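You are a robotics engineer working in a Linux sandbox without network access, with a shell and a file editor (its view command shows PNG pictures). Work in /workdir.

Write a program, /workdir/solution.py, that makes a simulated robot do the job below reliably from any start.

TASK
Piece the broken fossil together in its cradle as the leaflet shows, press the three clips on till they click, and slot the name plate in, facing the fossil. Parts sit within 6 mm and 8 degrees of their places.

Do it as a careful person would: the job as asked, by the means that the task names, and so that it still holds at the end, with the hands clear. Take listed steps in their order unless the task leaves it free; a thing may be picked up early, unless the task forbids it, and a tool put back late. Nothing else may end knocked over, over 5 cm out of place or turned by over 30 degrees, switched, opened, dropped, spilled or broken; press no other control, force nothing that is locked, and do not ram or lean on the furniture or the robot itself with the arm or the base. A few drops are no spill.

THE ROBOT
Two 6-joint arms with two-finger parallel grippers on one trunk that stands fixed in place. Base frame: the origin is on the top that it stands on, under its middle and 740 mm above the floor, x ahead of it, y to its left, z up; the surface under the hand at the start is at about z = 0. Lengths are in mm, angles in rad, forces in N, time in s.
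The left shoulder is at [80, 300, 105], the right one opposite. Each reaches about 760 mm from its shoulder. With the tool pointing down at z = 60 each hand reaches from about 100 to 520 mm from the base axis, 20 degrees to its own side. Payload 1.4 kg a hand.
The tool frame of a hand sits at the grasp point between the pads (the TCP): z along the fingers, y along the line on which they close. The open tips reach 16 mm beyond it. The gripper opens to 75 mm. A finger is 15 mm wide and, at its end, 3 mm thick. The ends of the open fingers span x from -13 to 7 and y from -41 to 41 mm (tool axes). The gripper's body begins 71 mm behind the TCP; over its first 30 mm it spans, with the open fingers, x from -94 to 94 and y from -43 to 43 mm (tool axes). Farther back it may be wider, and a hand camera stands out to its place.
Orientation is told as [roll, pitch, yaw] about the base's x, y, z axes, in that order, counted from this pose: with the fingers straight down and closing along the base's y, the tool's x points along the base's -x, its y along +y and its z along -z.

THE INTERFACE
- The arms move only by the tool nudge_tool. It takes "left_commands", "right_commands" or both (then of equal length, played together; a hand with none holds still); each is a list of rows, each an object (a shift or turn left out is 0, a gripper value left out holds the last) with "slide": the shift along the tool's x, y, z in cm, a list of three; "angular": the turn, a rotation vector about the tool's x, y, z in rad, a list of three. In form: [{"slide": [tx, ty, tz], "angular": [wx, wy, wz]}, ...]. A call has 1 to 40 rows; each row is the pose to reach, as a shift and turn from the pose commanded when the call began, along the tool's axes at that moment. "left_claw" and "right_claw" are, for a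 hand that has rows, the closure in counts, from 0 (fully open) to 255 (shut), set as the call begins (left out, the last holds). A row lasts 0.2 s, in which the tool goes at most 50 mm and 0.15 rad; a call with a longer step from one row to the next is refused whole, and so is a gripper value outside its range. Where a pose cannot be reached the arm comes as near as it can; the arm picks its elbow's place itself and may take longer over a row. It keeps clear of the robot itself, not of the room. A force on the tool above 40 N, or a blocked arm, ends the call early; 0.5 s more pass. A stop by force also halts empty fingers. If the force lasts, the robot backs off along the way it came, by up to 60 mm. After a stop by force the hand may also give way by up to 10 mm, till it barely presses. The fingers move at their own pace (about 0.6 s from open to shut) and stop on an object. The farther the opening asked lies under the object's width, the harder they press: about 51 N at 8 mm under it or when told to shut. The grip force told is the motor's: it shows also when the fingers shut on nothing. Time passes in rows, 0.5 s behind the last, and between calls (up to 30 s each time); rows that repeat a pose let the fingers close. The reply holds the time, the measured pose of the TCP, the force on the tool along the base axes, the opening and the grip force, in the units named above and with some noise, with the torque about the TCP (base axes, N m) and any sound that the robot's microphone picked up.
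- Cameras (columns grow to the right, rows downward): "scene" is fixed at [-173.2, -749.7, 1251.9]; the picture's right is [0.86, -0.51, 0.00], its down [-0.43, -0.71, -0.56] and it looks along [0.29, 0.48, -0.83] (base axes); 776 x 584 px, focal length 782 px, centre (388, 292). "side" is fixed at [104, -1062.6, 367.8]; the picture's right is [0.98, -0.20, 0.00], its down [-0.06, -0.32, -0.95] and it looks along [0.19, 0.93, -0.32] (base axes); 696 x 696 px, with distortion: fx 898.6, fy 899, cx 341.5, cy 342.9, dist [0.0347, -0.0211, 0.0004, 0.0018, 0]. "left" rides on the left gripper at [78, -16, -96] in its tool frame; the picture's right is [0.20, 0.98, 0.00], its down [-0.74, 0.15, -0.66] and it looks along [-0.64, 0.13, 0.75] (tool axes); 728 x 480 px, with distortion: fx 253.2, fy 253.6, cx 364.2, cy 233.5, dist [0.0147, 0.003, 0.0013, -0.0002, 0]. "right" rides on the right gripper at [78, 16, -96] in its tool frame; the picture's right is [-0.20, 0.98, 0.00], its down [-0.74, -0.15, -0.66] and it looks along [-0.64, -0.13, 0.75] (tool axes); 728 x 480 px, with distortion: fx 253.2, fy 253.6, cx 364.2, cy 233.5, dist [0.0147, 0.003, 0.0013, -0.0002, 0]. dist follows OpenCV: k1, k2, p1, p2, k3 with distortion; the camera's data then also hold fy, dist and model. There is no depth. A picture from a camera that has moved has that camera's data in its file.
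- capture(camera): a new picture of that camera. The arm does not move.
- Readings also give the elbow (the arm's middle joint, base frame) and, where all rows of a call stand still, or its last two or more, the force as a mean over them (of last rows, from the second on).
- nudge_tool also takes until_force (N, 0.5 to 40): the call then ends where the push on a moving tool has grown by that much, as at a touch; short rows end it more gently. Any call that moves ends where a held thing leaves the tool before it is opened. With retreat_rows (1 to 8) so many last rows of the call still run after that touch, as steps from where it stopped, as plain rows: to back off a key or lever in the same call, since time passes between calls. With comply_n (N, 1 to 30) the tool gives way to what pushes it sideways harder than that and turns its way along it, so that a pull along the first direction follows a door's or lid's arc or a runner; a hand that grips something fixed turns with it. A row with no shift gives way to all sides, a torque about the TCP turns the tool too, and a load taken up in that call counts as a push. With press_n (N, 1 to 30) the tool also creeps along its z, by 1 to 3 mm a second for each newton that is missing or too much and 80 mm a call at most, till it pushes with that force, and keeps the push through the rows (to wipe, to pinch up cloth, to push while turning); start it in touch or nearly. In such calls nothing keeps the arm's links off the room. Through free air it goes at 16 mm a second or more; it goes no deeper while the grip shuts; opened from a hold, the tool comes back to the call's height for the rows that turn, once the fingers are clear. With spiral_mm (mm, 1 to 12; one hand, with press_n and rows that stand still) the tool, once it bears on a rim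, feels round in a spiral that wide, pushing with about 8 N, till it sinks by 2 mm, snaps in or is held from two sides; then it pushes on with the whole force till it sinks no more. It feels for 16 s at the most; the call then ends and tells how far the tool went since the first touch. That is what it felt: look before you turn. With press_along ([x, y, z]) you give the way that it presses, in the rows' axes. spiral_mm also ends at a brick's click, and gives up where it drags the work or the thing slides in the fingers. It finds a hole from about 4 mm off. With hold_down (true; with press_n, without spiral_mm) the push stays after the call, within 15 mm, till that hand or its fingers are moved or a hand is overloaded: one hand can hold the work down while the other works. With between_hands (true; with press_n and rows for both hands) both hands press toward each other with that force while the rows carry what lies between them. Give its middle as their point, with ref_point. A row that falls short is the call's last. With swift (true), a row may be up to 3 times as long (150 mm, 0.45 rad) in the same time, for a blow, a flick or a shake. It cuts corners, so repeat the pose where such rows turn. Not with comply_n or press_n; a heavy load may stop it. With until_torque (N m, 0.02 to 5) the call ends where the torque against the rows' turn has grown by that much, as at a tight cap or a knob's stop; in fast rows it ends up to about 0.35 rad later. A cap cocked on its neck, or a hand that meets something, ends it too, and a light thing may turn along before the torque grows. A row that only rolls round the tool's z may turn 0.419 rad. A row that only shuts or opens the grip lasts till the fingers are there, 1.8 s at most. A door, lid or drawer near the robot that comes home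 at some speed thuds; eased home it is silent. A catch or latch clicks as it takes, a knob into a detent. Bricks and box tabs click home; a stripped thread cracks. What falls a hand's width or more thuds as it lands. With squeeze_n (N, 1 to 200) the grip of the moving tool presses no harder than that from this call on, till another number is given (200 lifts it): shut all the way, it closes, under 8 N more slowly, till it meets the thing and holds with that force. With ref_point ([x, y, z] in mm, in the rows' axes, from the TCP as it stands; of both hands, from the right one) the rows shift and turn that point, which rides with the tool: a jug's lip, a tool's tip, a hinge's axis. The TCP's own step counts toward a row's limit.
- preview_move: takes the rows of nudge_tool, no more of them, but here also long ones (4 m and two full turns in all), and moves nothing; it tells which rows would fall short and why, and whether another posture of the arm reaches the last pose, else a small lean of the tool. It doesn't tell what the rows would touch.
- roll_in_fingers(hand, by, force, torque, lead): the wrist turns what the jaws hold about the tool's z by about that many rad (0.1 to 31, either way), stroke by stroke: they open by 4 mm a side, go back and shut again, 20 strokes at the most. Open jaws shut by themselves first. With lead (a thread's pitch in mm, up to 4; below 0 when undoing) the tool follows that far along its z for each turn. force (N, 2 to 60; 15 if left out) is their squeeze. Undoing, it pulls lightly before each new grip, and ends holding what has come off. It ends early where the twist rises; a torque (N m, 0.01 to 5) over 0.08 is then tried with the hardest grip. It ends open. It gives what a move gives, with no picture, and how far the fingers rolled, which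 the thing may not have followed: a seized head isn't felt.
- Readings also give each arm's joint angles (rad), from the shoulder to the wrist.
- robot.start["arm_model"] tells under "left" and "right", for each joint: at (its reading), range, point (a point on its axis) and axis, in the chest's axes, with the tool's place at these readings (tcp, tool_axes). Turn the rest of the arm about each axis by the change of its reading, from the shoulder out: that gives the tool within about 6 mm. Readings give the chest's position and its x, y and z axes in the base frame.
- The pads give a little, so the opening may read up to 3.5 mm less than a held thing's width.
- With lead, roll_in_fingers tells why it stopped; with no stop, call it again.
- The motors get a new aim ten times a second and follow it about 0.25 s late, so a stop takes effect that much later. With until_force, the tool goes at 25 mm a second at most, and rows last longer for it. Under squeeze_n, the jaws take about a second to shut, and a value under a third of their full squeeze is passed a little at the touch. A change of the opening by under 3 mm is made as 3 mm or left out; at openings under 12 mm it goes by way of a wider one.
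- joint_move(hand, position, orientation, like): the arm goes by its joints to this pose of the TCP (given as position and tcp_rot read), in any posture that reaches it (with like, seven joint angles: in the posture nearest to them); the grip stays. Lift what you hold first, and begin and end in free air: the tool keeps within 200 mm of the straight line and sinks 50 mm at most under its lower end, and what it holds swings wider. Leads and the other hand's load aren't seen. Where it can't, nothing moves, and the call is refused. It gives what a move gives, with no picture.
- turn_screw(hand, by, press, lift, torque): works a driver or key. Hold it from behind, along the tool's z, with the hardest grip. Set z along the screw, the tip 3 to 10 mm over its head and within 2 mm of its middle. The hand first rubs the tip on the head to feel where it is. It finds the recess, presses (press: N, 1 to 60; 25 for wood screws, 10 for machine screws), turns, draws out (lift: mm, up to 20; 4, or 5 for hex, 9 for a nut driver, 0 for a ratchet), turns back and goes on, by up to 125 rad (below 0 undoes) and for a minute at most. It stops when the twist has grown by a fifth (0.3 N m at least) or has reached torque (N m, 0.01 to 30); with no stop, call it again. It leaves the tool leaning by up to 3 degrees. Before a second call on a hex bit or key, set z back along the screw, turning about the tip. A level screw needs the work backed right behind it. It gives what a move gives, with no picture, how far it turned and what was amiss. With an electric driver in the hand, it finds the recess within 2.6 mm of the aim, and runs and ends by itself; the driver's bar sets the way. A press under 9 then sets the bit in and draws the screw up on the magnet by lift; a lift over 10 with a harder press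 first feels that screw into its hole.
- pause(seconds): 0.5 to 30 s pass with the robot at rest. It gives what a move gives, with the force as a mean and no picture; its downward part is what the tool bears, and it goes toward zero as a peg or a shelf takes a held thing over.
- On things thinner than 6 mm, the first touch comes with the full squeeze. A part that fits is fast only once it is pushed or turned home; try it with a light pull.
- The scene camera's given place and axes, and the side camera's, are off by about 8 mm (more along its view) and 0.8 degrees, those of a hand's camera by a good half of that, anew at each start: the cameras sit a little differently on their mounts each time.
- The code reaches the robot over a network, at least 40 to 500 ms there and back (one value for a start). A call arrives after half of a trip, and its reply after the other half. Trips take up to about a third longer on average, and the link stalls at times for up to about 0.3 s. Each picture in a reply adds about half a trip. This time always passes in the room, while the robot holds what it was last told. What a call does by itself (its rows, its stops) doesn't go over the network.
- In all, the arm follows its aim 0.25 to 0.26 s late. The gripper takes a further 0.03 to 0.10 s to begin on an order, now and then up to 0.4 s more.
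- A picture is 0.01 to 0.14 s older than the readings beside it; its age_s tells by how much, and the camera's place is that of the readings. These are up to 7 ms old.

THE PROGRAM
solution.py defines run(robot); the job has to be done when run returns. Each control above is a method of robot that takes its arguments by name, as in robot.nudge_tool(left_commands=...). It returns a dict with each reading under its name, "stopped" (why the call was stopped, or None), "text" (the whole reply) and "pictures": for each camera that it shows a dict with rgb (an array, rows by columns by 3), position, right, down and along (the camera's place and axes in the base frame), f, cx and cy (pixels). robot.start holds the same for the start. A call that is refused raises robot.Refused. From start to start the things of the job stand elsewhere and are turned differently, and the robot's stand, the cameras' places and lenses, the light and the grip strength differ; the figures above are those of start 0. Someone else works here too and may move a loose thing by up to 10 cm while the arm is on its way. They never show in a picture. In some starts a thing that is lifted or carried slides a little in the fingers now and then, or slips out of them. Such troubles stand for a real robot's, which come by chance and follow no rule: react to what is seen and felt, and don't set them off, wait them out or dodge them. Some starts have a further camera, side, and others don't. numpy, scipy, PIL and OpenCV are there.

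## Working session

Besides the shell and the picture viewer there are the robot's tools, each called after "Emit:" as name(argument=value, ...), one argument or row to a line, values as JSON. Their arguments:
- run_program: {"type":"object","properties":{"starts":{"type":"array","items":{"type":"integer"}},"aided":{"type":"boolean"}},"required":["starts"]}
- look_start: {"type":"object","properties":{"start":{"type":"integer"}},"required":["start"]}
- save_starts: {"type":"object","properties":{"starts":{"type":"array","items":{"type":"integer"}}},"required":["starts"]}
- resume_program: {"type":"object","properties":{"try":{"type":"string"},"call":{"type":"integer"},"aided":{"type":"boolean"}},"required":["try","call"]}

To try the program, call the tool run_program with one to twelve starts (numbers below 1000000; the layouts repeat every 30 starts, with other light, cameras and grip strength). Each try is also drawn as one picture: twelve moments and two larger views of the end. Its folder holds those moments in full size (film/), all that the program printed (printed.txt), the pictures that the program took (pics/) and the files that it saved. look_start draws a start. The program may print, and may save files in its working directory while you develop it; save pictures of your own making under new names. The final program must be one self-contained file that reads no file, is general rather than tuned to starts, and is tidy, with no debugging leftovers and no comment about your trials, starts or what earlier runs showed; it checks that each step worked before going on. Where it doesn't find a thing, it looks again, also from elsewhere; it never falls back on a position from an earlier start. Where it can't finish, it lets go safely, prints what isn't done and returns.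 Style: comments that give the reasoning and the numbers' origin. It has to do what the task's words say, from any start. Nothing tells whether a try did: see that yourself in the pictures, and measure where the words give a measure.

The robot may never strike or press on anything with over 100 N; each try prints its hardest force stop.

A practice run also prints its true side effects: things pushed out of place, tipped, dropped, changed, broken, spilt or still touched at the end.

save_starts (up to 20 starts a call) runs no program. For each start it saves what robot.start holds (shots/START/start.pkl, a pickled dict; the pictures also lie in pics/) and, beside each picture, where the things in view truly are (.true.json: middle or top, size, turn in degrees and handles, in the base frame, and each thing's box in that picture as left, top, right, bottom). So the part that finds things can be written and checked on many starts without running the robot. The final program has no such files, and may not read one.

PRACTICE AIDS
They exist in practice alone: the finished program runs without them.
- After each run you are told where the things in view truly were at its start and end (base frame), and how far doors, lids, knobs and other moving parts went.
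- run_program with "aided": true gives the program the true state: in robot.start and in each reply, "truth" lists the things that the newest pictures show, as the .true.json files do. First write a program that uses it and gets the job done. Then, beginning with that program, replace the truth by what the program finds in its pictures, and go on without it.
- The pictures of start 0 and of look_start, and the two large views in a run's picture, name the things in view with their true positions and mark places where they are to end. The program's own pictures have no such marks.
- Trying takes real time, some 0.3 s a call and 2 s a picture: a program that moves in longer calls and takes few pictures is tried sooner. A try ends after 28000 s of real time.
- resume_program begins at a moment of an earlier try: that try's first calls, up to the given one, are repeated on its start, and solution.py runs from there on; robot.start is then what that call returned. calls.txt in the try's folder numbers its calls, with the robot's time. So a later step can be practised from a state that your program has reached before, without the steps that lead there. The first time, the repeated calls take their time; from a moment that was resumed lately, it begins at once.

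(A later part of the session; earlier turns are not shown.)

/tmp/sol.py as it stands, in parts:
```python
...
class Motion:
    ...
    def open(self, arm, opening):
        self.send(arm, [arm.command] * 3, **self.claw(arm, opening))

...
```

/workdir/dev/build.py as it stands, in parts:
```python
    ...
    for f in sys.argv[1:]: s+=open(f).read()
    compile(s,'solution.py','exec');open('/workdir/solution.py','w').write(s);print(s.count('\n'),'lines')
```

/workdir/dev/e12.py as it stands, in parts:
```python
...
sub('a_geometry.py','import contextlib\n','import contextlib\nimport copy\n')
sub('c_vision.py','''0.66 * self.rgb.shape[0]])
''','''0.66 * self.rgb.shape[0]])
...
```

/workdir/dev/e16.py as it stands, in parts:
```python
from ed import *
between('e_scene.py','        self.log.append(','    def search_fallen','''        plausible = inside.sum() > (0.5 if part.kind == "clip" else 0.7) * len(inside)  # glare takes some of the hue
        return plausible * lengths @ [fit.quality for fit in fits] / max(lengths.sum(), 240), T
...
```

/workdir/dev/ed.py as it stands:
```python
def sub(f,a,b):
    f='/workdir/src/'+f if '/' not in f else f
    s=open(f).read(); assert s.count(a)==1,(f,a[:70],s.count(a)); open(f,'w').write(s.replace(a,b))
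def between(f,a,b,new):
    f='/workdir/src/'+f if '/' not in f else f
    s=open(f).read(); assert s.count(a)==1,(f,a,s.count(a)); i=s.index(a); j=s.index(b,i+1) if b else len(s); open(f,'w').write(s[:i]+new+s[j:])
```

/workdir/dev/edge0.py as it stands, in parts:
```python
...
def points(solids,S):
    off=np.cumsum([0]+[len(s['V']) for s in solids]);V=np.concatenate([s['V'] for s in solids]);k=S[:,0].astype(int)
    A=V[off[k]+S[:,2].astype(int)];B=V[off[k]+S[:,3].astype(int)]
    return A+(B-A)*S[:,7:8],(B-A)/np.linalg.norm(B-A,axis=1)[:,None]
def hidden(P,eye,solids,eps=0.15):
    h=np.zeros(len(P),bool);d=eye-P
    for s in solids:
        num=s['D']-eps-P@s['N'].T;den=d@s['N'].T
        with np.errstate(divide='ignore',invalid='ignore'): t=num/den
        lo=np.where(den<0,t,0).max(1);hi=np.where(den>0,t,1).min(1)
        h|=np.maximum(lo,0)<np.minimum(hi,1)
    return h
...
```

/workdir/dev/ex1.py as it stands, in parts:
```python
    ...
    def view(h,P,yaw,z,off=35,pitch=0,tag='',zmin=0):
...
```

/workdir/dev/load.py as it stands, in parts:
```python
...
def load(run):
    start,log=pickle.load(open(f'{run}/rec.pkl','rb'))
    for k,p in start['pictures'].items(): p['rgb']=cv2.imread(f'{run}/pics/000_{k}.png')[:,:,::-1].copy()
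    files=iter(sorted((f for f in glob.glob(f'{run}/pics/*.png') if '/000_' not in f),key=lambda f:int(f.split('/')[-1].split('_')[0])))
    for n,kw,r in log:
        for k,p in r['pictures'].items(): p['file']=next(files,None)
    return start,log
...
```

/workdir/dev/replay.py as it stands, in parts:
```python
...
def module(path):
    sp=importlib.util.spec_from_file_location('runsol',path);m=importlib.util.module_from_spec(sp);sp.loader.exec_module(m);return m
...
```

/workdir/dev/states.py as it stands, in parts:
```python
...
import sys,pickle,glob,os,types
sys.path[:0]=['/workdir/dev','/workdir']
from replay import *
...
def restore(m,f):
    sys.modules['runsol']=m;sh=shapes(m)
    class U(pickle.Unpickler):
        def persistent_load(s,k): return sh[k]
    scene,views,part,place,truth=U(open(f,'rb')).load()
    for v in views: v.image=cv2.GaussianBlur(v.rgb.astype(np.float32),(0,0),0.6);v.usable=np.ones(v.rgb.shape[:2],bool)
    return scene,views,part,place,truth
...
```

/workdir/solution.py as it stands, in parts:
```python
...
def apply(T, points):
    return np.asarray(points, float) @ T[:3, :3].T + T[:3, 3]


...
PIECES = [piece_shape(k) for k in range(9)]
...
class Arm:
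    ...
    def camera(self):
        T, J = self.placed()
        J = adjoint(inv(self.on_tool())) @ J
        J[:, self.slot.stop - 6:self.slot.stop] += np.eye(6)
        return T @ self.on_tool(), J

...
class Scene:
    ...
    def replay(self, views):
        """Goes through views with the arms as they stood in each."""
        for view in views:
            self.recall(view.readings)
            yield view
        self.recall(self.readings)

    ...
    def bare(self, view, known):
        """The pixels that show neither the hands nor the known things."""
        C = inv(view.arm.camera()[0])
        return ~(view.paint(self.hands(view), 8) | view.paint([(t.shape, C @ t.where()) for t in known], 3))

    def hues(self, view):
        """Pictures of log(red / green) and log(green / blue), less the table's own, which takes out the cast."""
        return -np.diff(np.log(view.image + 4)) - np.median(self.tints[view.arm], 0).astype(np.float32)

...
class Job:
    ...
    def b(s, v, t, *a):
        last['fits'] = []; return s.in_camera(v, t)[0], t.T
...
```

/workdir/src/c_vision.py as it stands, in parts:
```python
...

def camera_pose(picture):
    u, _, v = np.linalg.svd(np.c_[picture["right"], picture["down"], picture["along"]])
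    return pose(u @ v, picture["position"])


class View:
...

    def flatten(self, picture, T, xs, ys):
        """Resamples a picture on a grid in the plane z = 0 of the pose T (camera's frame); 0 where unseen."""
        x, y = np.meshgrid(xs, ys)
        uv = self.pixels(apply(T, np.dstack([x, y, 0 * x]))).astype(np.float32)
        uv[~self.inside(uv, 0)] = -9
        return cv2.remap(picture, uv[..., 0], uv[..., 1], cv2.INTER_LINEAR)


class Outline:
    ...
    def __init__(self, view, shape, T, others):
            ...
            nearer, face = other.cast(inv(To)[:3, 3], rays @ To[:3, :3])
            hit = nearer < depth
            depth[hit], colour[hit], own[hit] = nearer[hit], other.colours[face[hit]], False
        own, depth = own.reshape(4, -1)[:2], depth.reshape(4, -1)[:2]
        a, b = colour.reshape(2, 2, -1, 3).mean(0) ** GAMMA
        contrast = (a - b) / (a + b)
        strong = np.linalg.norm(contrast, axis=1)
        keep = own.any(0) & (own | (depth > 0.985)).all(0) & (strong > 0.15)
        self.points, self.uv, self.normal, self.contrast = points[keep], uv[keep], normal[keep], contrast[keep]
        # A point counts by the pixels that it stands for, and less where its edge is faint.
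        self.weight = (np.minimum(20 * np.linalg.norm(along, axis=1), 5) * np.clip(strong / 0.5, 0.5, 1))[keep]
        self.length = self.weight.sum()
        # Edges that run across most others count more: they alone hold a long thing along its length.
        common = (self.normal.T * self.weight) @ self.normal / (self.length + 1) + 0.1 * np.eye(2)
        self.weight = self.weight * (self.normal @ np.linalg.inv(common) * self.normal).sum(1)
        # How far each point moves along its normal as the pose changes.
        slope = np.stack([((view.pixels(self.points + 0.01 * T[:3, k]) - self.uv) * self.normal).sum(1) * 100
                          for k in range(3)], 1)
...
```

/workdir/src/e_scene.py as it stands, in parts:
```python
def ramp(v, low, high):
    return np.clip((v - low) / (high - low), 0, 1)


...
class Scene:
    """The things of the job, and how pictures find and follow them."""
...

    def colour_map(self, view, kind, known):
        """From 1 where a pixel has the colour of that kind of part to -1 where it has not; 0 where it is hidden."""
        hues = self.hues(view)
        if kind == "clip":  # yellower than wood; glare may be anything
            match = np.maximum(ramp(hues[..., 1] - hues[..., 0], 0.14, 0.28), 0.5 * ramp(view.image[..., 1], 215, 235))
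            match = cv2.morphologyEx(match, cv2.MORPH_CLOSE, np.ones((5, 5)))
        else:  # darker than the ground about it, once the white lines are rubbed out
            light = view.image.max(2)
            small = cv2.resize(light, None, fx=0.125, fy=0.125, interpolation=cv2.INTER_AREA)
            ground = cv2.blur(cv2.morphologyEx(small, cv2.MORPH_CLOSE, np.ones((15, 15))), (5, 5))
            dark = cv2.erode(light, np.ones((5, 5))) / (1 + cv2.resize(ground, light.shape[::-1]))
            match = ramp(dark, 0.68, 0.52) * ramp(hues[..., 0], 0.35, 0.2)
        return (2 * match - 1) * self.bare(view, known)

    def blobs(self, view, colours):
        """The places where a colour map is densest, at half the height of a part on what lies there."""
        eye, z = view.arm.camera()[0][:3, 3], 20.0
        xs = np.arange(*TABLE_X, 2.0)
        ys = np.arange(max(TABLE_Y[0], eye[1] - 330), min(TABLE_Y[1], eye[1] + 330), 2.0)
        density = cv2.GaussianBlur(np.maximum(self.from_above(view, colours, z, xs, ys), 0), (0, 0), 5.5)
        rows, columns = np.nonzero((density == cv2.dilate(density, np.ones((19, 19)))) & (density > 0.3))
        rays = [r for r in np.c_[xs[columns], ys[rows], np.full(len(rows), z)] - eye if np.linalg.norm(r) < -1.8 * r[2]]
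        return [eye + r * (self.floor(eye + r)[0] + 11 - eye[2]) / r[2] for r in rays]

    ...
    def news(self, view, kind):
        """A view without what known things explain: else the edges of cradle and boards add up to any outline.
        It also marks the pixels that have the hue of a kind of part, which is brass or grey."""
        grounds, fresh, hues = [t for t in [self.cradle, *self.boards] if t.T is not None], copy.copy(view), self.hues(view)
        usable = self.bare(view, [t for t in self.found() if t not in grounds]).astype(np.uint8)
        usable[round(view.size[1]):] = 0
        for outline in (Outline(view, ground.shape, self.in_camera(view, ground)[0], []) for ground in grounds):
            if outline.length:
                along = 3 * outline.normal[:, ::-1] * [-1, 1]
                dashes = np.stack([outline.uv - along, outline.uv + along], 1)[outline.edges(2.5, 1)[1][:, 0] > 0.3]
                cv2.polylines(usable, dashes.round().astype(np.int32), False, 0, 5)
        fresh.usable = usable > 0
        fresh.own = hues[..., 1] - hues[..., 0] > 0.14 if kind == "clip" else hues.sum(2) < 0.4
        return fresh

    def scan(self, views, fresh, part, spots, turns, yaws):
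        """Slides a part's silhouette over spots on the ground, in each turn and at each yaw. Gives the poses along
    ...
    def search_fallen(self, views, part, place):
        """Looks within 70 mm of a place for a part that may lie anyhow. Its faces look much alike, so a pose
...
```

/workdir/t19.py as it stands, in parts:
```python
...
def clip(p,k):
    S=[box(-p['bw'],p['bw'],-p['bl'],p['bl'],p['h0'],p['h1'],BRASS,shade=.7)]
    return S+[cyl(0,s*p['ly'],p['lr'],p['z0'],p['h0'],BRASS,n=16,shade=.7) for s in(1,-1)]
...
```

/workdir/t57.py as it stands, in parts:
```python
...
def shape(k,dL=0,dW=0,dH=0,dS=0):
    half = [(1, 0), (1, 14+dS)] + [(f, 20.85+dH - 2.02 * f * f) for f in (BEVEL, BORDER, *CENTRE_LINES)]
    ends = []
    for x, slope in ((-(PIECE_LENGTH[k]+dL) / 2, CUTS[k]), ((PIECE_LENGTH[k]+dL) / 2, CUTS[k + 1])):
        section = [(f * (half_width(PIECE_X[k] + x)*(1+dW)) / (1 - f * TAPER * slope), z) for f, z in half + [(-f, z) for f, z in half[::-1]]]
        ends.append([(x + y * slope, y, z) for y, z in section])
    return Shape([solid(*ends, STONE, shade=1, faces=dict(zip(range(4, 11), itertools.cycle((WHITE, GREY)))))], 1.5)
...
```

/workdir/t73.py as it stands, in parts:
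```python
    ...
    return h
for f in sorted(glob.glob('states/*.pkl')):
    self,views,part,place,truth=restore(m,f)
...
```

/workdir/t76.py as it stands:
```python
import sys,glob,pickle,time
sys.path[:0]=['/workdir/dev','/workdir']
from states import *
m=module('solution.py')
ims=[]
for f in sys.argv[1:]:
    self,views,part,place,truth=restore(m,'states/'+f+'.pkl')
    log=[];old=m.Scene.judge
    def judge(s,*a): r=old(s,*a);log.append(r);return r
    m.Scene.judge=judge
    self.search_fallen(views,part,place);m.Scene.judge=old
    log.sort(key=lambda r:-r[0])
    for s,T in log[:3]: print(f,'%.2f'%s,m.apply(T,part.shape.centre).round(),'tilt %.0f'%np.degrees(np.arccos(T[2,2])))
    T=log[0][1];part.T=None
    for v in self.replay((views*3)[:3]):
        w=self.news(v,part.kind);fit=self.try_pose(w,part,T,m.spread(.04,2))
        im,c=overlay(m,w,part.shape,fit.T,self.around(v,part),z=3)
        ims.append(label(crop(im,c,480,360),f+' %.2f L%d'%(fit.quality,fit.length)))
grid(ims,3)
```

View /workdir/v/a.png

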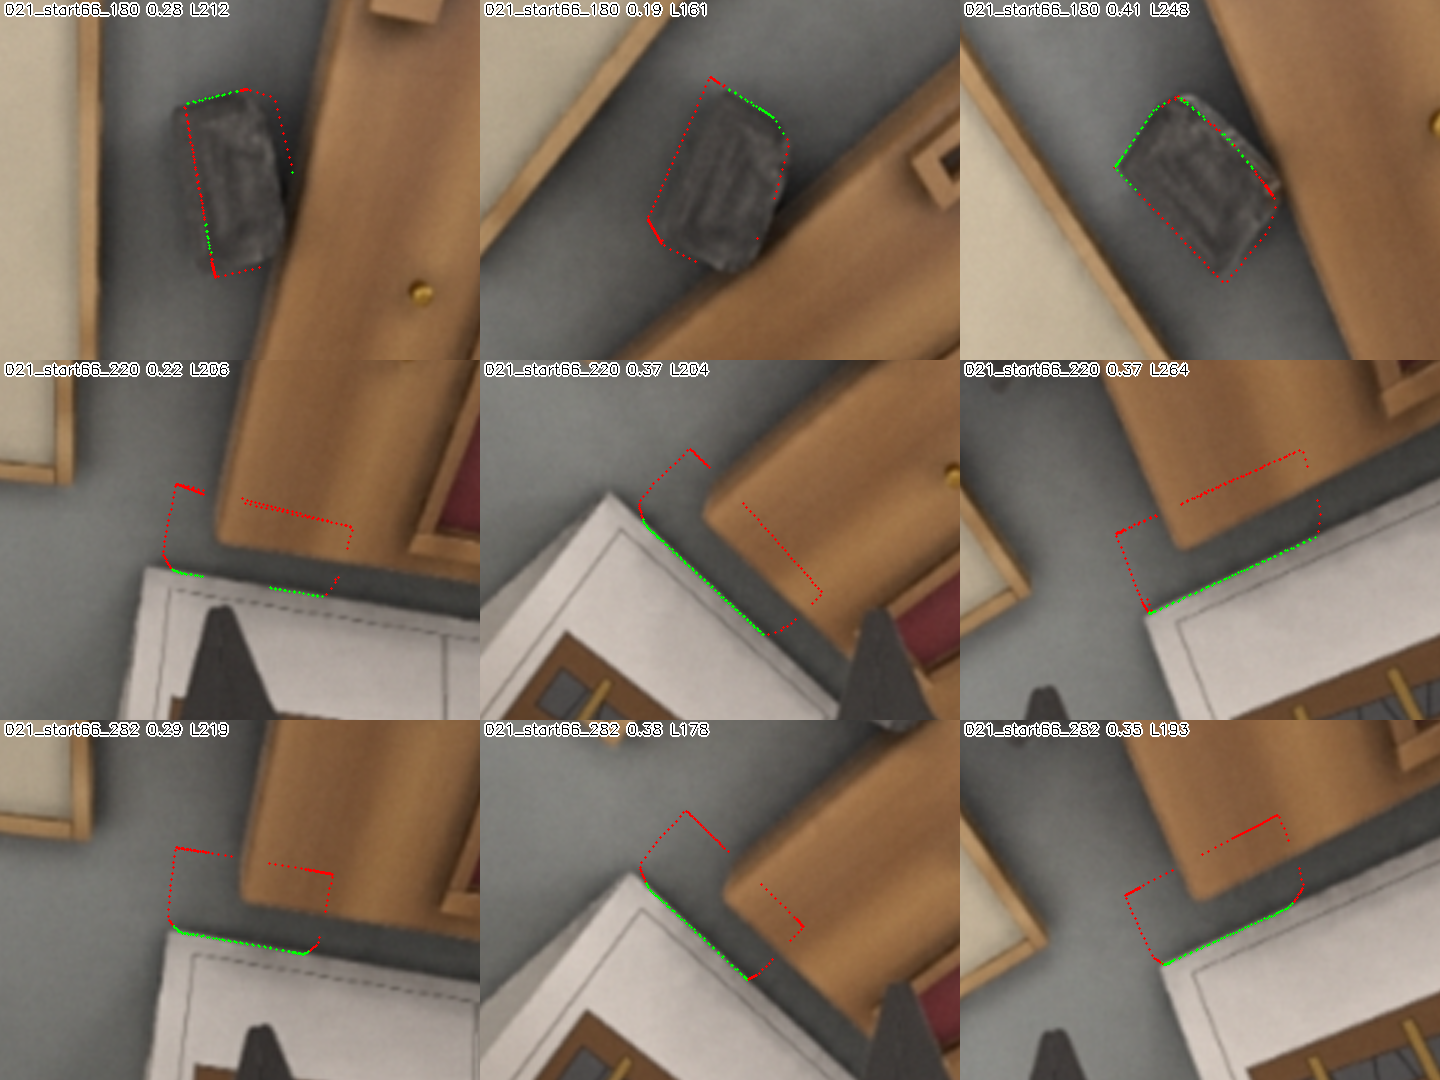

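```bash
cd /workdir && cp -r src src_021 && cat dev/ed.py dev/build.py && cat src/d_state.py && cat > t82.py <<'EOF'
"""Table brightness per picture."""
import sys,glob,pickle,time
sys.path[:0]=['/workdir/dev','/workdir']
from states import *
m=module('solution.py')
seen=set()
for f in sorted(glob.glob('states/*.pkl')):
    self,views,part,place,truth=restore(m,f)
    out=[]
    for v in self.replay(views):
        h=self.hues(v);b=self.bare(v,[]);b[316:]=False
        t=b&(np.abs(h).sum(2)<0.06)
        L=v.image.max(2)
        out.append('%s %3.0f/%3.0f/%3.0f'%(v.arm.name[0],*np.percentile(L[t],(25,50,75))) if t.sum()>500 else '-')
    print(f[7:-4],part.kind,' '.join(out))
EOF
OMP_NUM_THREADS=1 python t82.py | awk 'NR%3==0'
```

```text
def sub(f,a,b):
    f='/workdir/src/'+f if '/' not in f else f
    s=open(f).read(); assert s.count(a)==1,(f,a[:70],s.count(a)); open(f,'w').write(s.replace(a,b))
def between(f,a,b,new):
    f='/workdir/src/'+f if '/' not in f else f
    s=open(f).read(); assert s.count(a)==1,(f,a,s.count(a)); i=s.index(a); j=s.index(b,i+1) if b else len(s); open(f,'w').write(s[:i]+new+s[j:])
import glob,sys
def source(): return ''.join(open(f).read() for f in sorted(glob.glob('/workdir/src/[a-z]_*.py')))
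if __name__=='__main__':
    s=source()
    for f in sys.argv[1:]: s+=open(f).read()
    compile(s,'solution.py','exec');open('/workdir/solution.py','w').write(s);print(s.count('\n'),'lines')


# ---------------------------------------------------------------------------- what is known

class Filter:
    """One Kalman filter over the errors of both arms and the poses of all things."""

    def __init__(self):
        self.P, self.members = np.zeros((0, 0)), []

    def add(self, member, deviations):
        n = len(self.P)
        self.P = np.pad(self.P, (0, len(deviations)))
        self.P[n:, n:] = np.diag(np.square(deviations))
        self.members.append(member)
        return slice(n, len(self.P))

    def reset(self, slot, S):
        self.P[slot, :] = self.P[:, slot] = 0
        self.P[slot, slot] = S

    def correct(self, x):
        for member in self.members:
            member.correct(x[member.slot])


class Arm:
    """An arm's readings, and the errors that part them from the truth: six each for the joints' zeros,
    their sag (rad per N m), the foot's pose, a rest that changes with the posture, and the camera's mount."""

    # The means are the sag that this kind of arm shows under its own weight; the deviations
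    # add up to the few millimetres and 2 to 6 degrees that the arms are specified with.
    MEAN = np.r_[0, 0, 0.024, 0, 0, 0, 0, 0.001, -0.002, 0.011, 0.016, 0.017, 0, -0.018, np.zeros(16)]
    DEVIATION = np.r_[0.045, 0.015, 0.018, 0.055, 0.045, 0.045, 1e-4, 0.002, 0.003, 0.006, 0.01, 0.02,
                      0.007, 0.007, 0.02, 3, 3, 3, [0.003] * 3, [0.8] * 3, [0.005] * 3, 2.6, 2.6, 5]

    def __init__(self, name, start, kalman):
        self.name, self.side, self.kalman = name, SIDES[name], kalman
        self.errors, self.slot = self.MEAN.copy(), kalman.add(self, self.DEVIATION)
        tool, self.opening = self.reading(start)
        self.mount = inv(tool) @ camera_pose(start["pictures"][name])
        self.joints = self.command = joint_angles(self.side, tool)

    def forget(self):
        self.errors = self.MEAN.copy()
        self.kalman.reset(self.slot, np.diag(self.DEVIATION ** 2))

    def reading(self, reply):
        roll, pitch, yaw = reply[self.name + "_tcp_rot"]
        return pose(rz(yaw) @ ry(pitch) @ rx(roll) @ DOWN, reply[self.name + "_position"]), reply[self.name + "_width"]

    def take(self, tool, opening):
        """What is known of a posture's own error fades over about a radian of joint travel, and a little
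        with any move or touch."""
        joints = joint_angles(self.side, tool)
        travel = np.linalg.norm(joints - self.joints)
        kept = math.exp(-2 * travel ** 2 - travel / 3 - min(3 * travel, 0.03))
        rest, P = slice(self.slot.start + 18, self.slot.start + 24), self.kalman.P
        self.errors[18:24] *= kept
        P[rest, :] *= kept
        P[:, rest] *= kept
        P[rest, rest] += (1 - kept ** 2) * np.diag(self.DEVIATION[18:24] ** 2)
        self.joints, self.opening = joints, opening

    def correct(self, x):
        self.errors += x

    def placed(self):
        """The tool's true pose, and how it changes with the filter's state."""
        e, torques = self.errors, weight_torques(*linkage(self.side, self.joints))
        T, points, axes = linkage(self.side, self.joints + e[:6] + e[6:12] * torques)
        by_joint = jacobian(T, points, axes)
        T = delta(e[12:18]) @ T @ delta(e[18:24])
        J = np.zeros((6, len(self.kalman.P)))
        J[:, self.slot] = np.hstack([by_joint, by_joint * torques, adjoint(inv(T)), np.eye(6), np.zeros((6, 6))])
        return T, J

    def where(self):
        return self.tool_at(self.joints)

    def on_tool(self):
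        """The camera's pose in the tool's frame."""
        return self.mount @ delta(self.errors[24:])

    def camera(self):
        T, J = self.placed()
        J = adjoint(inv(self.on_tool())) @ J
        J[:, self.slot.stop - 6:self.slot.stop] += np.eye(6)
        return T @ self.on_tool(), J

    def solve(self, T, margin):
        """The joint readings at which the tool truly has the pose T; None unless `margin` within their ranges."""
        e = self.errors
        true = joint_angles(self.side, inv(delta(e[12:18])) @ T @ inv(delta(e[18:24])))
        a = true - e[:6]
        if spare_travel(a) < margin - 0.06:
            return None
        for _ in range(2):
            a = true - e[:6] - e[6:12] * weight_torques(*linkage(self.side, a))
        return a if spare_travel(a) >= margin else None

    def tool_at(self, a):
        """The tool's true pose at the joint readings a."""
        e = self.errors
        true = a + e[:6] + e[6:12] * weight_torques(*linkage(self.side, a))
        return delta(e[12:18]) @ linkage(self.side, true)[0] @ delta(e[18:24])


class Thing:
    """Its pose T is None while it is not found, and counts from its parent: an arm that holds it,
    a thing that it sits in, or None for the table."""

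    def __init__(self, kalman, name, kind, shape):
        self.kalman, self.name, self.kind, self.shape = kalman, name, kind, shape
        self.slot = kalman.add(self, np.ones(6))
        self.T = self.parent = self.grip = self.last_seen = None
        self.done = False

    def put(self, T, S=np.eye(6), parent=None):
        self.T, self.parent = T, parent
        self.kalman.reset(self.slot, S)

    def lose(self):
        if self.T is not None:
            self.last_seen = self.where()
        self.put(None)
        self.done = False

    def loosen(self, S):
        self.kalman.P[self.slot, self.slot] += S

    def correct(self, x):
        if self.T is not None and x.any():
            self.T = self.T @ delta(x)

    def placed(self):
        if self.parent is None:
            T, J = self.T, np.zeros((6, len(self.kalman.P)))
        else:
            T, J = self.parent.placed()
            T, J = T @ self.T, adjoint(inv(self.T)) @ J
        J[:, self.slot] += np.eye(6)
        return T, J

    def where(self):
        return self.T if self.parent is None else self.parent.where() @ self.T

    def middle(self):
        return apply(self.where(), self.shape.centre)

    def hand_to(self, parent):
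        """Lets it ride with another parent from now on, keeping what is known of its pose."""
        T, J = self.placed()
        if parent is not None:
            base, by_parent = parent.placed()
            T = inv(base) @ T
            J = J - adjoint(inv(T)) @ by_parent
        P = self.kalman.P
        P[self.slot, :] = J @ P
        P[:, self.slot] = P @ J.T
        self.T, self.parent = T, parent
017_start24_166 piece r 121/136/147 r 135/147/164 r 111/129/159
018_start39_348 clip r 169/187/197 r 167/178/191 r 166/181/194
018_start40_387 piece l 136/155/194 l 153/175/250 l 112/130/165
018_start40_454 piece l 127/148/187 l 158/173/254 l 103/130/163
019_start48_153 piece r 103/121/130 r  94/145/164 l 117/154/169
019_start50_145 piece r 124/145/159 r 105/134/159 r 113/133/152
019_start50_92 piece r 114/134/149 r 113/144/169 l 111/127/139
019_start52_160 piece l 121/151/160 l 109/134/139 l 127/140/155
019_start52_192 piece l 108/138/148 l 115/142/213 l  98/139/150
019_start55_188 piece r 113/137/145 r 123/144/188 r 124/140/148
019_start55_989 plate r 121/140/147 r 123/137/146 r 121/132/146
020_start14_460 piece r  93/109/123 r 101/149/173 l  97/107/158
020_start14_701 plate r 115/130/145 r 110/127/140 r 131/145/163
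020_start26_53 piece l 104/118/175 l 114/144/179 l 102/137/190
020_start26_553 plate r 143/168/210 l 129/180/196 r 131/148/163
020_start26_687 plate r 124/139/150 r 136/153/182 r 102/123/143
020_start26_90 piece l  90/103/149 l  95/109/122 l  98/109/178
020_start28_262 piece l 116/125/141 l  97/115/122 l 105/109/144
020_start29_268 piece l 112/128/172 l 128/154/189 l 100/140/193
020_start50_125 piece r 109/113/157 l 111/134/149 l  87/118/149
020_start50_265 piece r 111/138/154 r 134/149/159 r 117/143/166
020_start51_327 piece r 120/135/149 r 130/148/187 r 124/141/190
020_start51_373 piece r 116/132/145 r 122/147/176 r 116/137/173
021_start66_180 piece r 105/115/132 r 105/114/123 r 105/143/167
021_start66_234 piece r  96/117/137 r  93/104/112 r  98/115/122
021_start66_289 piece l 106/125/152 l  84/125/133 l  90/106/126
021_start66_355 piece l  84/106/122 l  86/101/119 l  87/ 94/103
021_start66_408 piece r 100/112/127 r 112/123/133 r 100/135/159
021_start66_429 piece l  92/ 99/102 l  91/102/110 l  97/108/116
```

```bash
cd /workdir/dev && cat > e17.py <<'EOF'
from ed import *
sub('c_vision.py','''        self.points, self.uv, self.normal, self.contrast = points[keep], uv[keep], normal[keep], contrast[keep]
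''','''        # A toppled piece turns a light face up and darkens the ground about it, so its rim may show only faintly.
        if shape in PIECES and (view.arm.camera()[0] @ T)[2, 2] < 0.8:
            contrast[~own.all(0)] *= KEEN
        self.points, self.uv, self.normal, self.contrast = points[keep], uv[keep], normal[keep], contrast[keep]
''')
sub('c_vision.py','''def camera_pose(''','''KEEN = float(__import__("os").environ.get("KEEN", 0.4))


def camera_pose(''')
between('e_scene.py','''    def colour_map(self''','''    def blobs(''','''    def colour_map(self, view, kind, known):
        """From 1 where a pixel has the colour of that kind of part to -1 where it has not; 0 where it is hidden."""
        hues = self.hues(view)
        if kind == "clip":  # yellower than wood; glare may be anything
            match = np.maximum(ramp(hues[..., 1] - hues[..., 0], 0.14, 0.28), 0.5 * ramp(view.image[..., 1], 215, 235))
            match = cv2.morphologyEx(match, cv2.MORPH_CLOSE, np.ones((5, 5)))
        else:  # dark, and not red like the felt
            match = ramp(view.lightness(), 0.68, 0.52) * ramp(hues[..., 0], 0.35, 0.2)
        return (2 * match - 1) * self.bare(view, known)

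''')
sub('c_vision.py','''    def flatten(self''','''    def lightness(self):
        """How light each pixel is beside the ground about it, once thin white lines are rubbed out."""
        light = self.image.max(2)
        small = cv2.resize(light, None, fx=0.125, fy=0.125, interpolation=cv2.INTER_AREA)
        ground = cv2.blur(cv2.morphologyEx(small, cv2.MORPH_CLOSE, np.ones((15, 15))), (5, 5))
        return cv2.erode(light, np.ones((5, 5))) / (1 + cv2.resize(ground, light.shape[::-1]))

    def flatten(self''')
sub('e_scene.py','''        It also marks the pixels that have the hue of a kind of part, which is brass or grey."""''','''        It also marks the pixels that have the colour of a kind of part: brass, grey or dark grey."""''')
sub('e_scene.py','''hues.sum(2) < 0.4
''','''hues.sum(2) < 0.4
        if kind == "piece":
            fresh.own &= view.lightness() < 0.8
''')
EOF
python e17.py && cd .. && python dev/build.py dev/trace.py dev/rec.py && cat > t83.py <<'EOF'
"""Best judge score near the truth and away from it, for piece states."""
import sys,glob,pickle,time
sys.path[:0]=['/workdir/dev','/workdir']
from states import *
m=module('solution.py')
NAME={'piece':'fossil piece','clip':'bridge clip','plate':'name plate'}
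for f in sys.argv[1:]:
    self,views,part,place,truth=restore(m,f)
    if part.kind!='piece': continue
    tr=[t for t in truth if t['name']==NAME[part.kind] and t['tilt']>20]
    P=np.array([t['centre'] for t in tr]+[[9e3]*3]).reshape(-1,3)
    log=[];old=m.Scene.judge
    def judge(s,*a): r=old(s,*a);log.append(r);return r
    m.Scene.judge=judge;t0=time.process_time()
    self.search_fallen(views,part,place);m.Scene.judge=old
    log.sort(key=lambda r:-r[0])
    d=[np.linalg.norm(P-m.apply(T,part.shape.centre),axis=1) for s,T in log]
    a=next((k for k in range(len(log)) if d[k].min()<22),None);b=next((k for k in range(len(log)) if d[k].min()>=22),None)
    near=np.linalg.norm((P-place)[:,:2],axis=1).min()
    print('%-18s'%f[7:-4],'near %4.0f'%min(near,999),'true','  -  '+' '*21 if a is None else '%.2f off %2.0f tilt %3.0f/%3.0f'%(log[a][0],d[a].min(),np.degrees(np.arccos(log[a][1][2,2].clip(-1,1))),tr[d[a].argmin()]['tilt']),
       'false','-' if b is None else '%.2f %s'%(log[b][0],m.apply(log[b][1],part.shape.centre).round()),'cpu %d'%(time.process_time()-t0),flush=True)
EOF
export OMP_NUM_THREADS=1
(KEEN=0.4 timeout 560 python t83.py states/021_start66_{180,220,282,289}.pkl states/017_start24_156.pkl states/019_start48_153.pkl > o1.txt &
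KEEN=0.25 timeout 560 python t83.py states/021_start66_{180,220,282,289}.pkl states/017_start24_156.pkl states/019_start48_153.pkl > o2.txt; wait); cat o1.txt o2.txt
```

```text
2342 lines
021_start66_180    near   21 true 0.49 off 14 tilt  94/ 90 false 0.31 [ 379. -203.   16.] cpu 42
021_start66_220    near   11 true 0.47 off 17 tilt  89/ 90 false 0.33 [ 445. -169.   51.] cpu 44
021_start66_282    near   11 true 0.47 off 15 tilt  93/ 90 false 0.38 [ 449. -173.   44.] cpu 42
021_start66_289    near  375 true   -                        false 0.56 [548. 137.  23.] cpu 36
017_start24_156    near   49 true 0.64 off 21 tilt  86/ 90 false 0.44 [346. -30.  31.] cpu 40
019_start48_153    near   60 true 0.72 off  6 tilt  94/ 90 false - cpu 39
021_start66_180    near   21 true 0.56 off 13 tilt  94/ 90 false 0.44 [ 376. -204.   15.] cpu 42
021_start66_220    near   11 true 0.53 off 16 tilt  94/ 90 false 0.37 [ 450. -170.   53.] cpu 44
021_start66_282    near   11 true 0.60 off 18 tilt  88/ 90 false 0.45 [ 452. -169.   52.] cpu 43
021_start66_289    near  375 true   -                        false 0.60 [548. 136.  23.] cpu 37
017_start24_156    near   49 true 0.67 off 14 tilt  96/ 90 false 0.41 [348. -37.  35.] cpu 41
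019_start48_153    near   60 true 0.78 off  7 tilt  94/ 90 false - cpu 16
```

```bash
cd /workdir && export OMP_NUM_THREADS=1 && KEEN=0.3 python t76.py 021_start66_180 021_start66_289 017_start24_156
```

```text
021_start66_180 0.52 [ 379. -189.   24.] tilt 94
021_start66_180 0.49 [ 379. -188.   23.] tilt 91
021_start66_180 0.48 [ 379. -187.   22.] tilt 85
021_start66_289 0.55 [551. 139.  20.] tilt 117
021_start66_289 0.54 [549. 143.  27.] tilt 62
021_start66_289 0.54 [549. 138.  22.] tilt 120
017_start24_156 0.67 [346. -33.  28.] tilt 86
017_start24_156 0.66 [351. -33.  23.] tilt 97
017_start24_156 0.66 [346. -32.  29.] tilt 86
```

View /workdir/v/a.png

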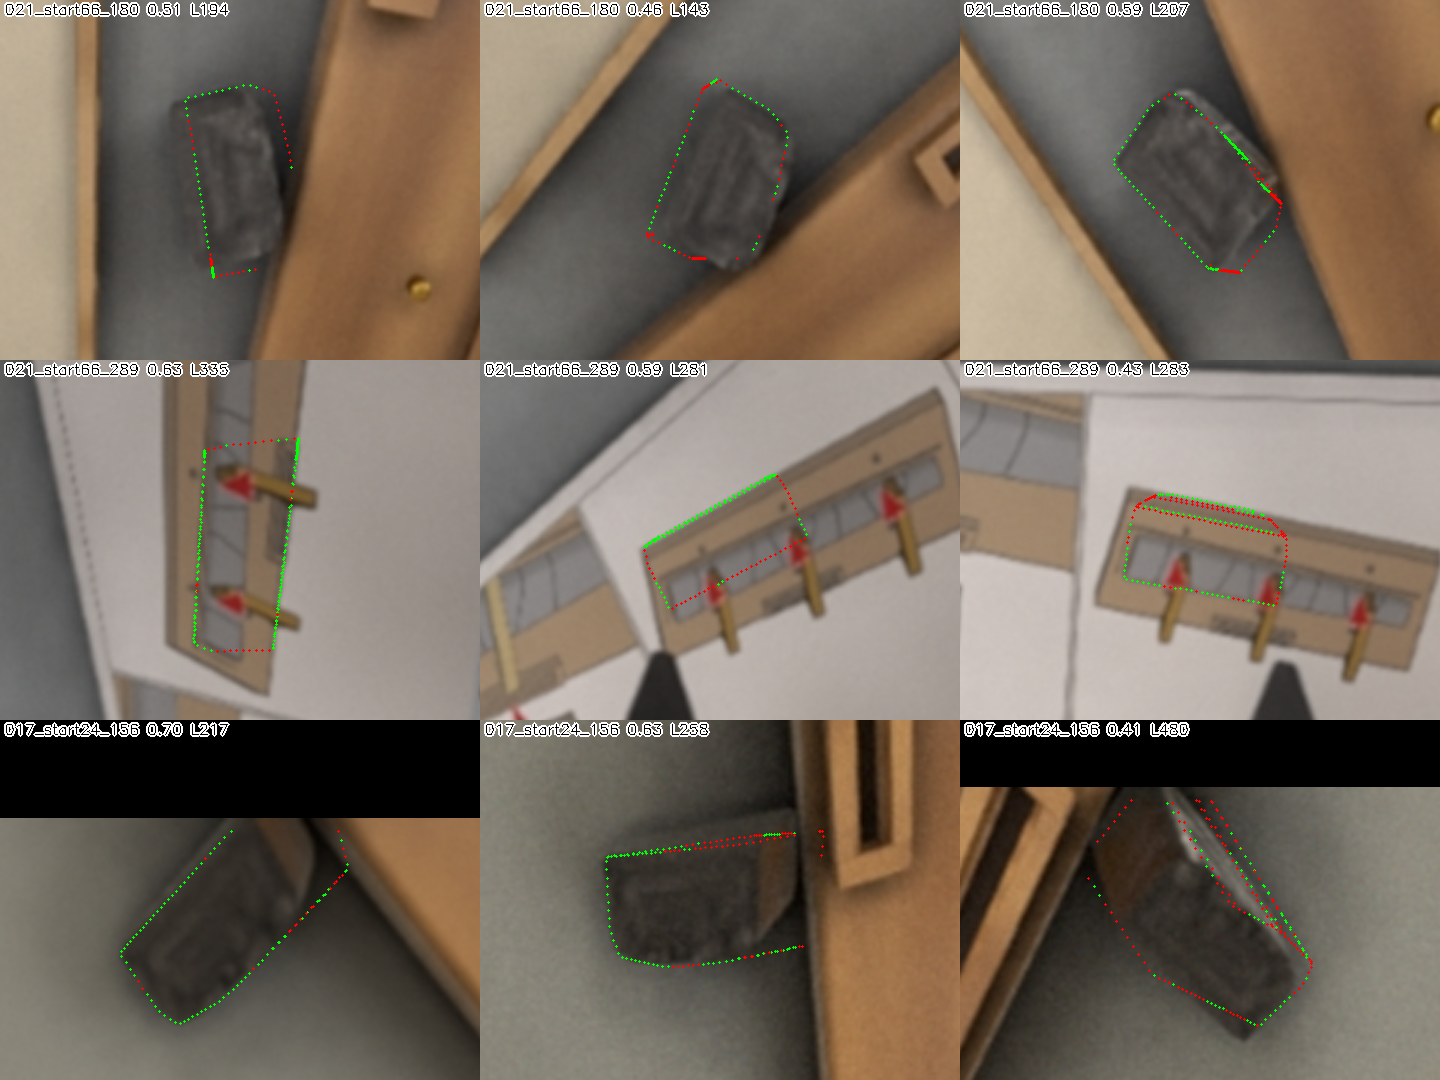

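```bash
cd /workdir && ls shots | head -40 | tr '\n' ' '; python - <<'EOF'
import json,glob,numpy as np
for s in range(30):
    fs=glob.glob(f'shots/{s}/pics/*scene.true.json')
    if not fs: continue
    t=json.load(open(fs[0]))
    t=t['things'] if isinstance(t,dict) else t
    if s==0: print([ (x['name'],{k:v for k,v in x.items() if k!='name'}) for x in t if 'fossil p' not in x['name'] and 'clip' not in x['name']])
    print(s,[(x['name'][:7],[round(v) for v in (x.get('centre') or x.get('top'))],[round(v) for v in x['size']],round(x.get('yaw',x.get('turn',0)))) for x in t if 'fossil p' not in x['name'] and 'clip' not in x['name'] and 'name' not in x['name']])
EOF
```

```text
0 1 10 11 12 13 14 15 16 17 18 19 2 20 21 22 23 24 25 26 27 28 29 3 4 5 6 7 8 9 [('fossil cradle', {'centre': [295.0, -56.0, 18.0], 'size': [316.0, 132.0, 35.0], 'yaw': -32.0, 'tilt': 0, 'foot_top_z': [0.0, 35.0], 'box': [334, 260, 501, 325]}), ('name plate', {'centre': [429.0, -417.0, 32.0], 'size': [70.0, 4.0, 46.0], 'yaw': -92.0, 'tilt': 0, 'foot_top_z': [9.0, 55.0], 'box': [578, 379, 608, 421]}), ('shard board', {'centre': [323.0, 214.0, 6.0], 'size': [220.0, 260.0, 12.0], 'yaw': -89.0, 'tilt': 0, 'foot_top_z': [0.0, 12.0], 'box': [283, 141, 441, 261]})]
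0 [('fossil ', [295, -56, 18], [316, 132, 35], -32), ('shard b', [323, 214, 6], [220, 260, 12], -89)]
1 [('fossil ', [302, -71, 18], [316, 132, 35], -161), ('shard b', [325, 230, 6], [220, 260, 12], -93)]
2 [('fossil ', [285, -208, 18], [316, 132, 35], -173), ('shard b', [330, 155, 6], [220, 260, 12], -83)]
3 [('fossil ', [296, -171, 18], [316, 132, 35], -155), ('shard b', [310, 115, 6], [220, 260, 12], -97)]
4 [('fossil ', [278, 103, 18], [316, 132, 35], -154), ('shard b', [337, 368, 6], [220, 260, 12], -89)]
5 [('fossil ', [338, -35, 18], [316, 132, 35], -90), ('shard b', [304, 274, 6], [220, 260, 12], -91)]
6 [('fossil ', [315, -97, 18], [316, 132, 35], 177), ('shard b', [310, 279, 6], [220, 260, 12], -96)]
7 [('fossil ', [385, -128, 18], [316, 132, 35], -96), ('shard b', [321, 188, 6], [220, 260, 12], -98)]
8 [('fossil ', [238, -143, 18], [316, 132, 35], 167), ('shard b', [280, 165, 6], [220, 260, 12], -90)]
9 [('fossil ', [338, -135, 18], [316, 132, 35], -90), ('shard b', [341, 178, 6], [220, 260, 12], -88)]
10 [('fossil ', [286, -215, 18], [316, 132, 35], -4), ('shard b', [336, 158, 6], [220, 260, 12], -86)]
11 [('fossil ', [288, -50, 18], [316, 132, 35], 30), ('shard b', [316, 270, 6], [220, 260, 12], -85)]
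12 [('fossil ', [269, 43, 18], [316, 132, 35], 11), ('shard b', [321, 279, 6], [220, 260, 12], -92)]
13 [('fossil ', [271, -159, 18], [316, 132, 35], -1), ('shard b', [329, 91, 6], [220, 260, 12], -97)]
14 [('fossil ', [323, -181, 18], [316, 132, 35], -117), ('shard b', [326, 119, 6], [220, 260, 12], -90)]
15 [('fossil ', [274, -162, 18], [316, 132, 35], -10), ('shard b', [306, 200, 6], [220, 260, 12], -83)]
16 [('fossil ', [301, 19, 18], [316, 132, 35], 13), ('shard b', [328, 260, 6], [220, 260, 12], -91)]
17 [('fossil ', [258, -39, 18], [316, 132, 35], -43), ('shard b', [324, 275, 6], [220, 260, 12], -95)]
18 [('fossil ', [313, -67, 18], [316, 132, 35], -174), ('shard b', [311, 173, 6], [220, 260, 12], -93)]
19 [('fossil ', [285, -98, 18], [316, 132, 35], -13), ('shard b', [337, 163, 6], [220, 260, 12], -88)]
20 [('fossil ', [294, -103, 18], [316, 132, 35], -154), ('shard b', [328, 159, 6], [220, 260, 12], -90)]
21 [('fossil ', [291, -224, 18], [316, 132, 35], -177), ('shard b', [331, 167, 6], [220, 260, 12], -97)]
22 [('fossil ', [315, 30, 18], [316, 132, 35], 179), ('shard b', [346, 230, 6], [220, 260, 12], -90)]
23 [('fossil ', [279, -108, 18], [316, 132, 35], 29), ('shard b', [303, 160, 6], [220, 260, 12], -87)]
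24 [('fossil ', [305, -125, 18], [316, 132, 35], -53), ('shard b', [321, 177, 6], [220, 260, 12], -85)]
25 [('fossil ', [314, -63, 18], [316, 132, 35], -173), ('shard b', [317, 167, 6], [220, 260, 12], -84)]
26 [('fossil ', [287, -22, 18], [316, 132, 35], 91), ('shard b', [330, 265, 6], [220, 260, 12], -90)]
27 [('fossil ', [338, -185, 18], [316, 132, 35], -90), ('shard b', [330, 115, 6], [220, 260, 12], -90)]
28 [('fossil ', [277, 20, 18], [316, 132, 35], 170), ('shard b', [309, 375, 6], [220, 260, 12], -83)]
29 [('fossil ', [338, -35, 18], [316, 132, 35], -90), ('shard b', [347, 260, 6], [220, 260, 12], -90)]
```

```bash
cd /workdir && ls runs/021_start66/ runs/021_start66/film; python - <<'EOF'
import cv2,numpy as np
a=cv2.imread('runs/021_start66/pics/000_scene.png');b=cv2.imread('runs/021_start89/pics/000_scene.png')
cv2.imwrite('v/a.png',np.hstack([a,b]))
EOF
```

```text
runs/021_start66/:
calls.txt
film
film.png
pics
printed.txt
rec.pkl
solution.py
trace.txt

runs/021_start66/film:
00_0s.png
01_36s.png
02_99s.png
03_145s.png
04_206s.png
05_288s.png
06_361s.png
07_542s.png
08_823s.png
09_1025s.png
10_1255s.png
11_1478s.png
```

View /workdir/v/a.png

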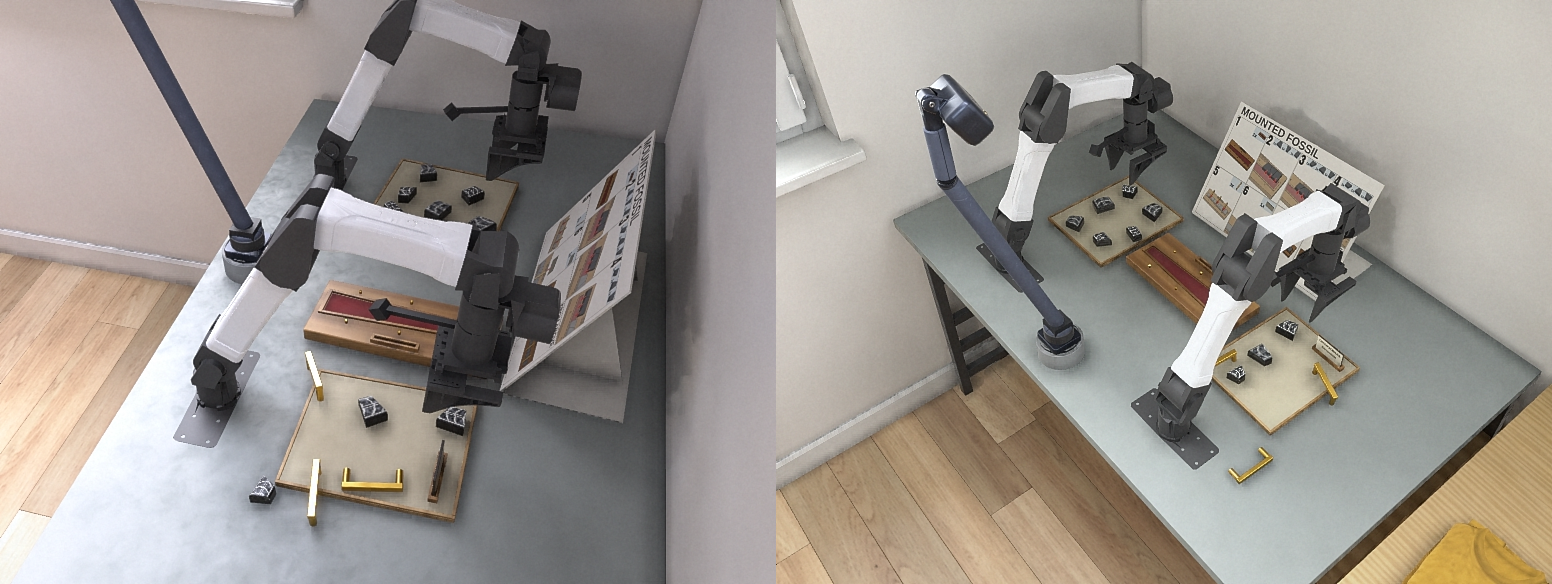

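```bash
cd /workdir && cat dev/x2.py; cat src/a_geometry.py | sed -n 60,164p; grep -l "preview" runs/*/calls.txt
```

```text
def _jobrun(self):
    import pickle
    rng = np.random.default_rng(1)
    m, out = self.motion, []
    for arm, (x, y, yaw, pitch) in zip(self.scene.arms * 2, [(330, 120, -0.5, 0), (300, -120, 1.2, 0.2), (400, 300, 0.3, -0.3), (240, -300, -0.6, 0)]):
        T0 = pose(rz(yaw) @ ry(pitch) @ DOWN, (x, y, 105))
        P = lambda d, h: joint_angles(arm.side, shift(d[0], d[1], h) @ T0)
        m.go(arm, P((0, 0), 0))
        for mode in range(5):
            for k in range(8):
                d = rng.uniform(-1.5, 1.5, 2)
                up, dn = P(d, 6), P(d, 0)
                s = np.array([1, 0, 0, 0, 1, 1.0])
                if mode == 0: rows = [up, up, (up + dn) / 2, dn, dn]
                if mode == 1: rows = [up + 0.014 * s, up + 0.014 * s, up, (up + dn) / 2, dn, dn]
                if mode == 2: rows = [up] * 2 + [(up + dn) / 2] + [dn] * 10
                if mode == 3: rows = [up] + [dn + a * (-1) ** i for i, a in enumerate((0.014, 0.012, 0.01, 0.008, 0.006, 0.004, 0.002))] + [dn]
                if mode == 4: rows = [up] + [dn + a * (-1) ** i for i, a in enumerate((0.009, 0.007, 0.005, 0.003)) for _ in (0, 1)] + [dn]
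                m.send(arm, rows)
                out.append((arm.name, x, mode, dn, arm.joints.copy()))
        m.send(arm, [P((0, 0), 30)] * 2); m.send(arm, [P((0, 0), 15), P((0, 0), 0)])
        for k in range(10):
            out.append((arm.name, x, 9, arm.command, arm.joints.copy()))
            m.send(arm, [arm.command])
    probes = []
    for arm in self.scene.arms:
        m.park(arm)
    for arm in self.scene.arms:
        base = inv(linkage(arm.side, arm.command)[0])
        n = 0
        while n < 260:
            r, b = rng.uniform(70, 290), rng.uniform(-1.75, 0.7) * arm.side
            T = pose(rz(b) @ ry(rng.uniform(-0.65, 0.5)) @ rx(rng.uniform(-0.4, 0.4)) @ rz(rng.uniform(-2, 2)) @ DOWN, arm_foot(arm.side) * [1, 1, 0] + (r * math.cos(b), r * math.sin(b), rng.uniform(20, 150)))
            a = joint_angles(arm.side, T)
            if spare_travel(a) < 0.03: continue
            n += 1
            D = base @ T
            try:
                text = self.robot.preview_move(**{arm.name + "_commands": [{"slide": (D[:3, 3] / 10).tolist(), "angular": turn_vector(D[:3, :3]).tolist()}]})["text"]
            except self.robot.Refused as e:
                text = "REFUSED " + str(e)
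            probes.append((arm.side, a, text))
    pickle.dump((out, probes), open("x2.pkl", "wb"))


Job.run = _jobrun

def apply(T, points):
    return np.asarray(points, float) @ T[:3, :3].T + T[:3, 3]


def turn(v):
    return cv2.Rodrigues(np.array(v, float))[0]


def turn_vector(R):
    return cv2.Rodrigues(np.ascontiguousarray(R))[0].ravel()


def delta(x):
    return pose(turn(x[:3]), x[3:6])


def change(A, B):
    """The 6-vector x for which A @ delta(x) = B."""
    D = inv(A) @ B
    return np.concatenate([turn_vector(D[:3, :3]), D[:3, 3]])


def adjoint(T):
    """Carries a small change from the axes of T into those of its parent."""
    x, y, z = T[:3, 3]
    A = np.zeros((6, 6))
    A[:3, :3] = A[3:, 3:] = T[:3, :3]
    A[3:, :3] = np.array([[0, -z, y], [z, 0, -x], [-y, x, 0]]) @ T[:3, :3]
    return A


def unit(v):
    return v / (np.linalg.norm(v, axis=-1, keepdims=True) + 1e-12)


def spread(turns, shifts):
    """A pose's covariance from its standard deviations (one number or three of each kind)."""
    return np.diag(np.concatenate([np.ones(3) * turns, np.ones(3) * shifts]) ** 2)


# ----------------------------------------------------------------------------------- kinematics

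# Link sizes and joint ranges are those of robot.start["arm_model"], with the joints counted so that
# all are 0 with the upper arm upright, the forearm level and the fingers down. The elbow's range is
# cut short of its full stretch.
SIDES = {"left": 1, "right": -1}
UPPER_ARM, FOREARM, WRIST = 264.0, np.array([245.0, 0.0, 60.0]), 74.0
WRIST_TO_TCP = np.array([44.0, 0.0, 166.3])
LOWEST = np.array([-2.58, -1.535, -0.95, -3.106, -1.535, -2.059])
HIGHEST = np.array([2.58, 2.059, 1.483, -0.035, 1.535, 2.059])


def spare_travel(a):
    return np.minimum(a - LOWEST, HIGHEST - a).min()


def arm_foot(side):
    return np.array([60.0, 300.0 * side, 105.0])


def linkage(side, a):
    """The tool's pose, and a point on each joint's axis and that axis, at the joint angles a."""
    foot, R = arm_foot(side), rz(a[0])
    across = R[:, 1]
    shoulder = foot + 20 * R[:, 0]
    elbow = shoulder + UPPER_ARM * (R @ ry(a[1]))[:, 2]
    wrist = elbow + R @ ry(a[1] + a[2]) @ FOREARM
    R = R @ ry(a[1] + a[2] + a[3])
    knuckle = wrist - WRIST * R[:, 2]
    S = R @ rx(a[4]) @ rz(a[5]) @ DOWN
    return (pose(S, knuckle + S @ WRIST_TO_TCP), np.array([foot, shoulder, elbow, wrist, knuckle, knuckle]),
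            np.array([UP, across, across, across, R[:, 0], -S[:, 2]]))


def jacobian(T, points, axes):
    """How the tool's pose changes with each joint."""
    return np.hstack([axes @ T[:3, :3], np.cross(axes, T[:3, 3] - points) @ T[:3, :3]]).T


def joint_angles(side, T):
    """The joint angles for a tool pose, elbow up, whatever their ranges. Too far a pose stretches the elbow."""
    w = T[:3, 3] - T[:3, :3] @ WRIST_TO_TCP - arm_foot(side)
    base = math.atan2(w[1], w[0])
    M = rz(-base) @ T[:3, :3] @ DOWN
    pitch = math.atan2(M[0, 2], M[2, 2])
    x, z = math.hypot(w[0], w[1]) - 20 + WRIST * math.sin(pitch), w[2] + WRIST * math.cos(pitch)
    d = math.hypot(x, z)
    c = (UPPER_ARM ** 2 + d * d - FOREARM @ FOREARM) / (2 * UPPER_ARM * d)
    shoulder = math.atan2(x, z) - math.acos(max(-1, min(1, c)))
    fore = (math.atan2(UPPER_ARM * math.cos(shoulder) - z, x - UPPER_ARM * math.sin(shoulder))
            + math.atan2(FOREARM[2], FOREARM[0]))
    return np.array([base, shoulder, fore - shoulder, pitch - fore, math.asin(max(-1, min(1, -M[1, 2]))),
                     math.atan2(M[1, 0], M[1, 1])])


# Rough masses (kg) of upper arm, forearm, wrist, knuckle and hand, and which of them each joint bears.
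BORNE = np.array([1.4, 1.0, 0.45, 0.35, 0.8]) * np.triu(np.ones((6, 5)), -1)


def weight_torques(T, points, axes):
    """The torque (N m) that the arm's own weight puts on each joint."""
    centres = np.vstack([(points[1:4] + points[2:5]) / 2, points[4], apply(T, [-35, 0, -105])])
    lever = BORNE @ centres - BORNE.sum(1)[:, None] * points
    return 9.81e-3 * (lever[:, 0] * axes[:, 1] - lever[:, 1] * axes[:, 0])
runs/004_start0/calls.txt
runs/013_start16/calls.txt
runs/013_start3/calls.txt
```

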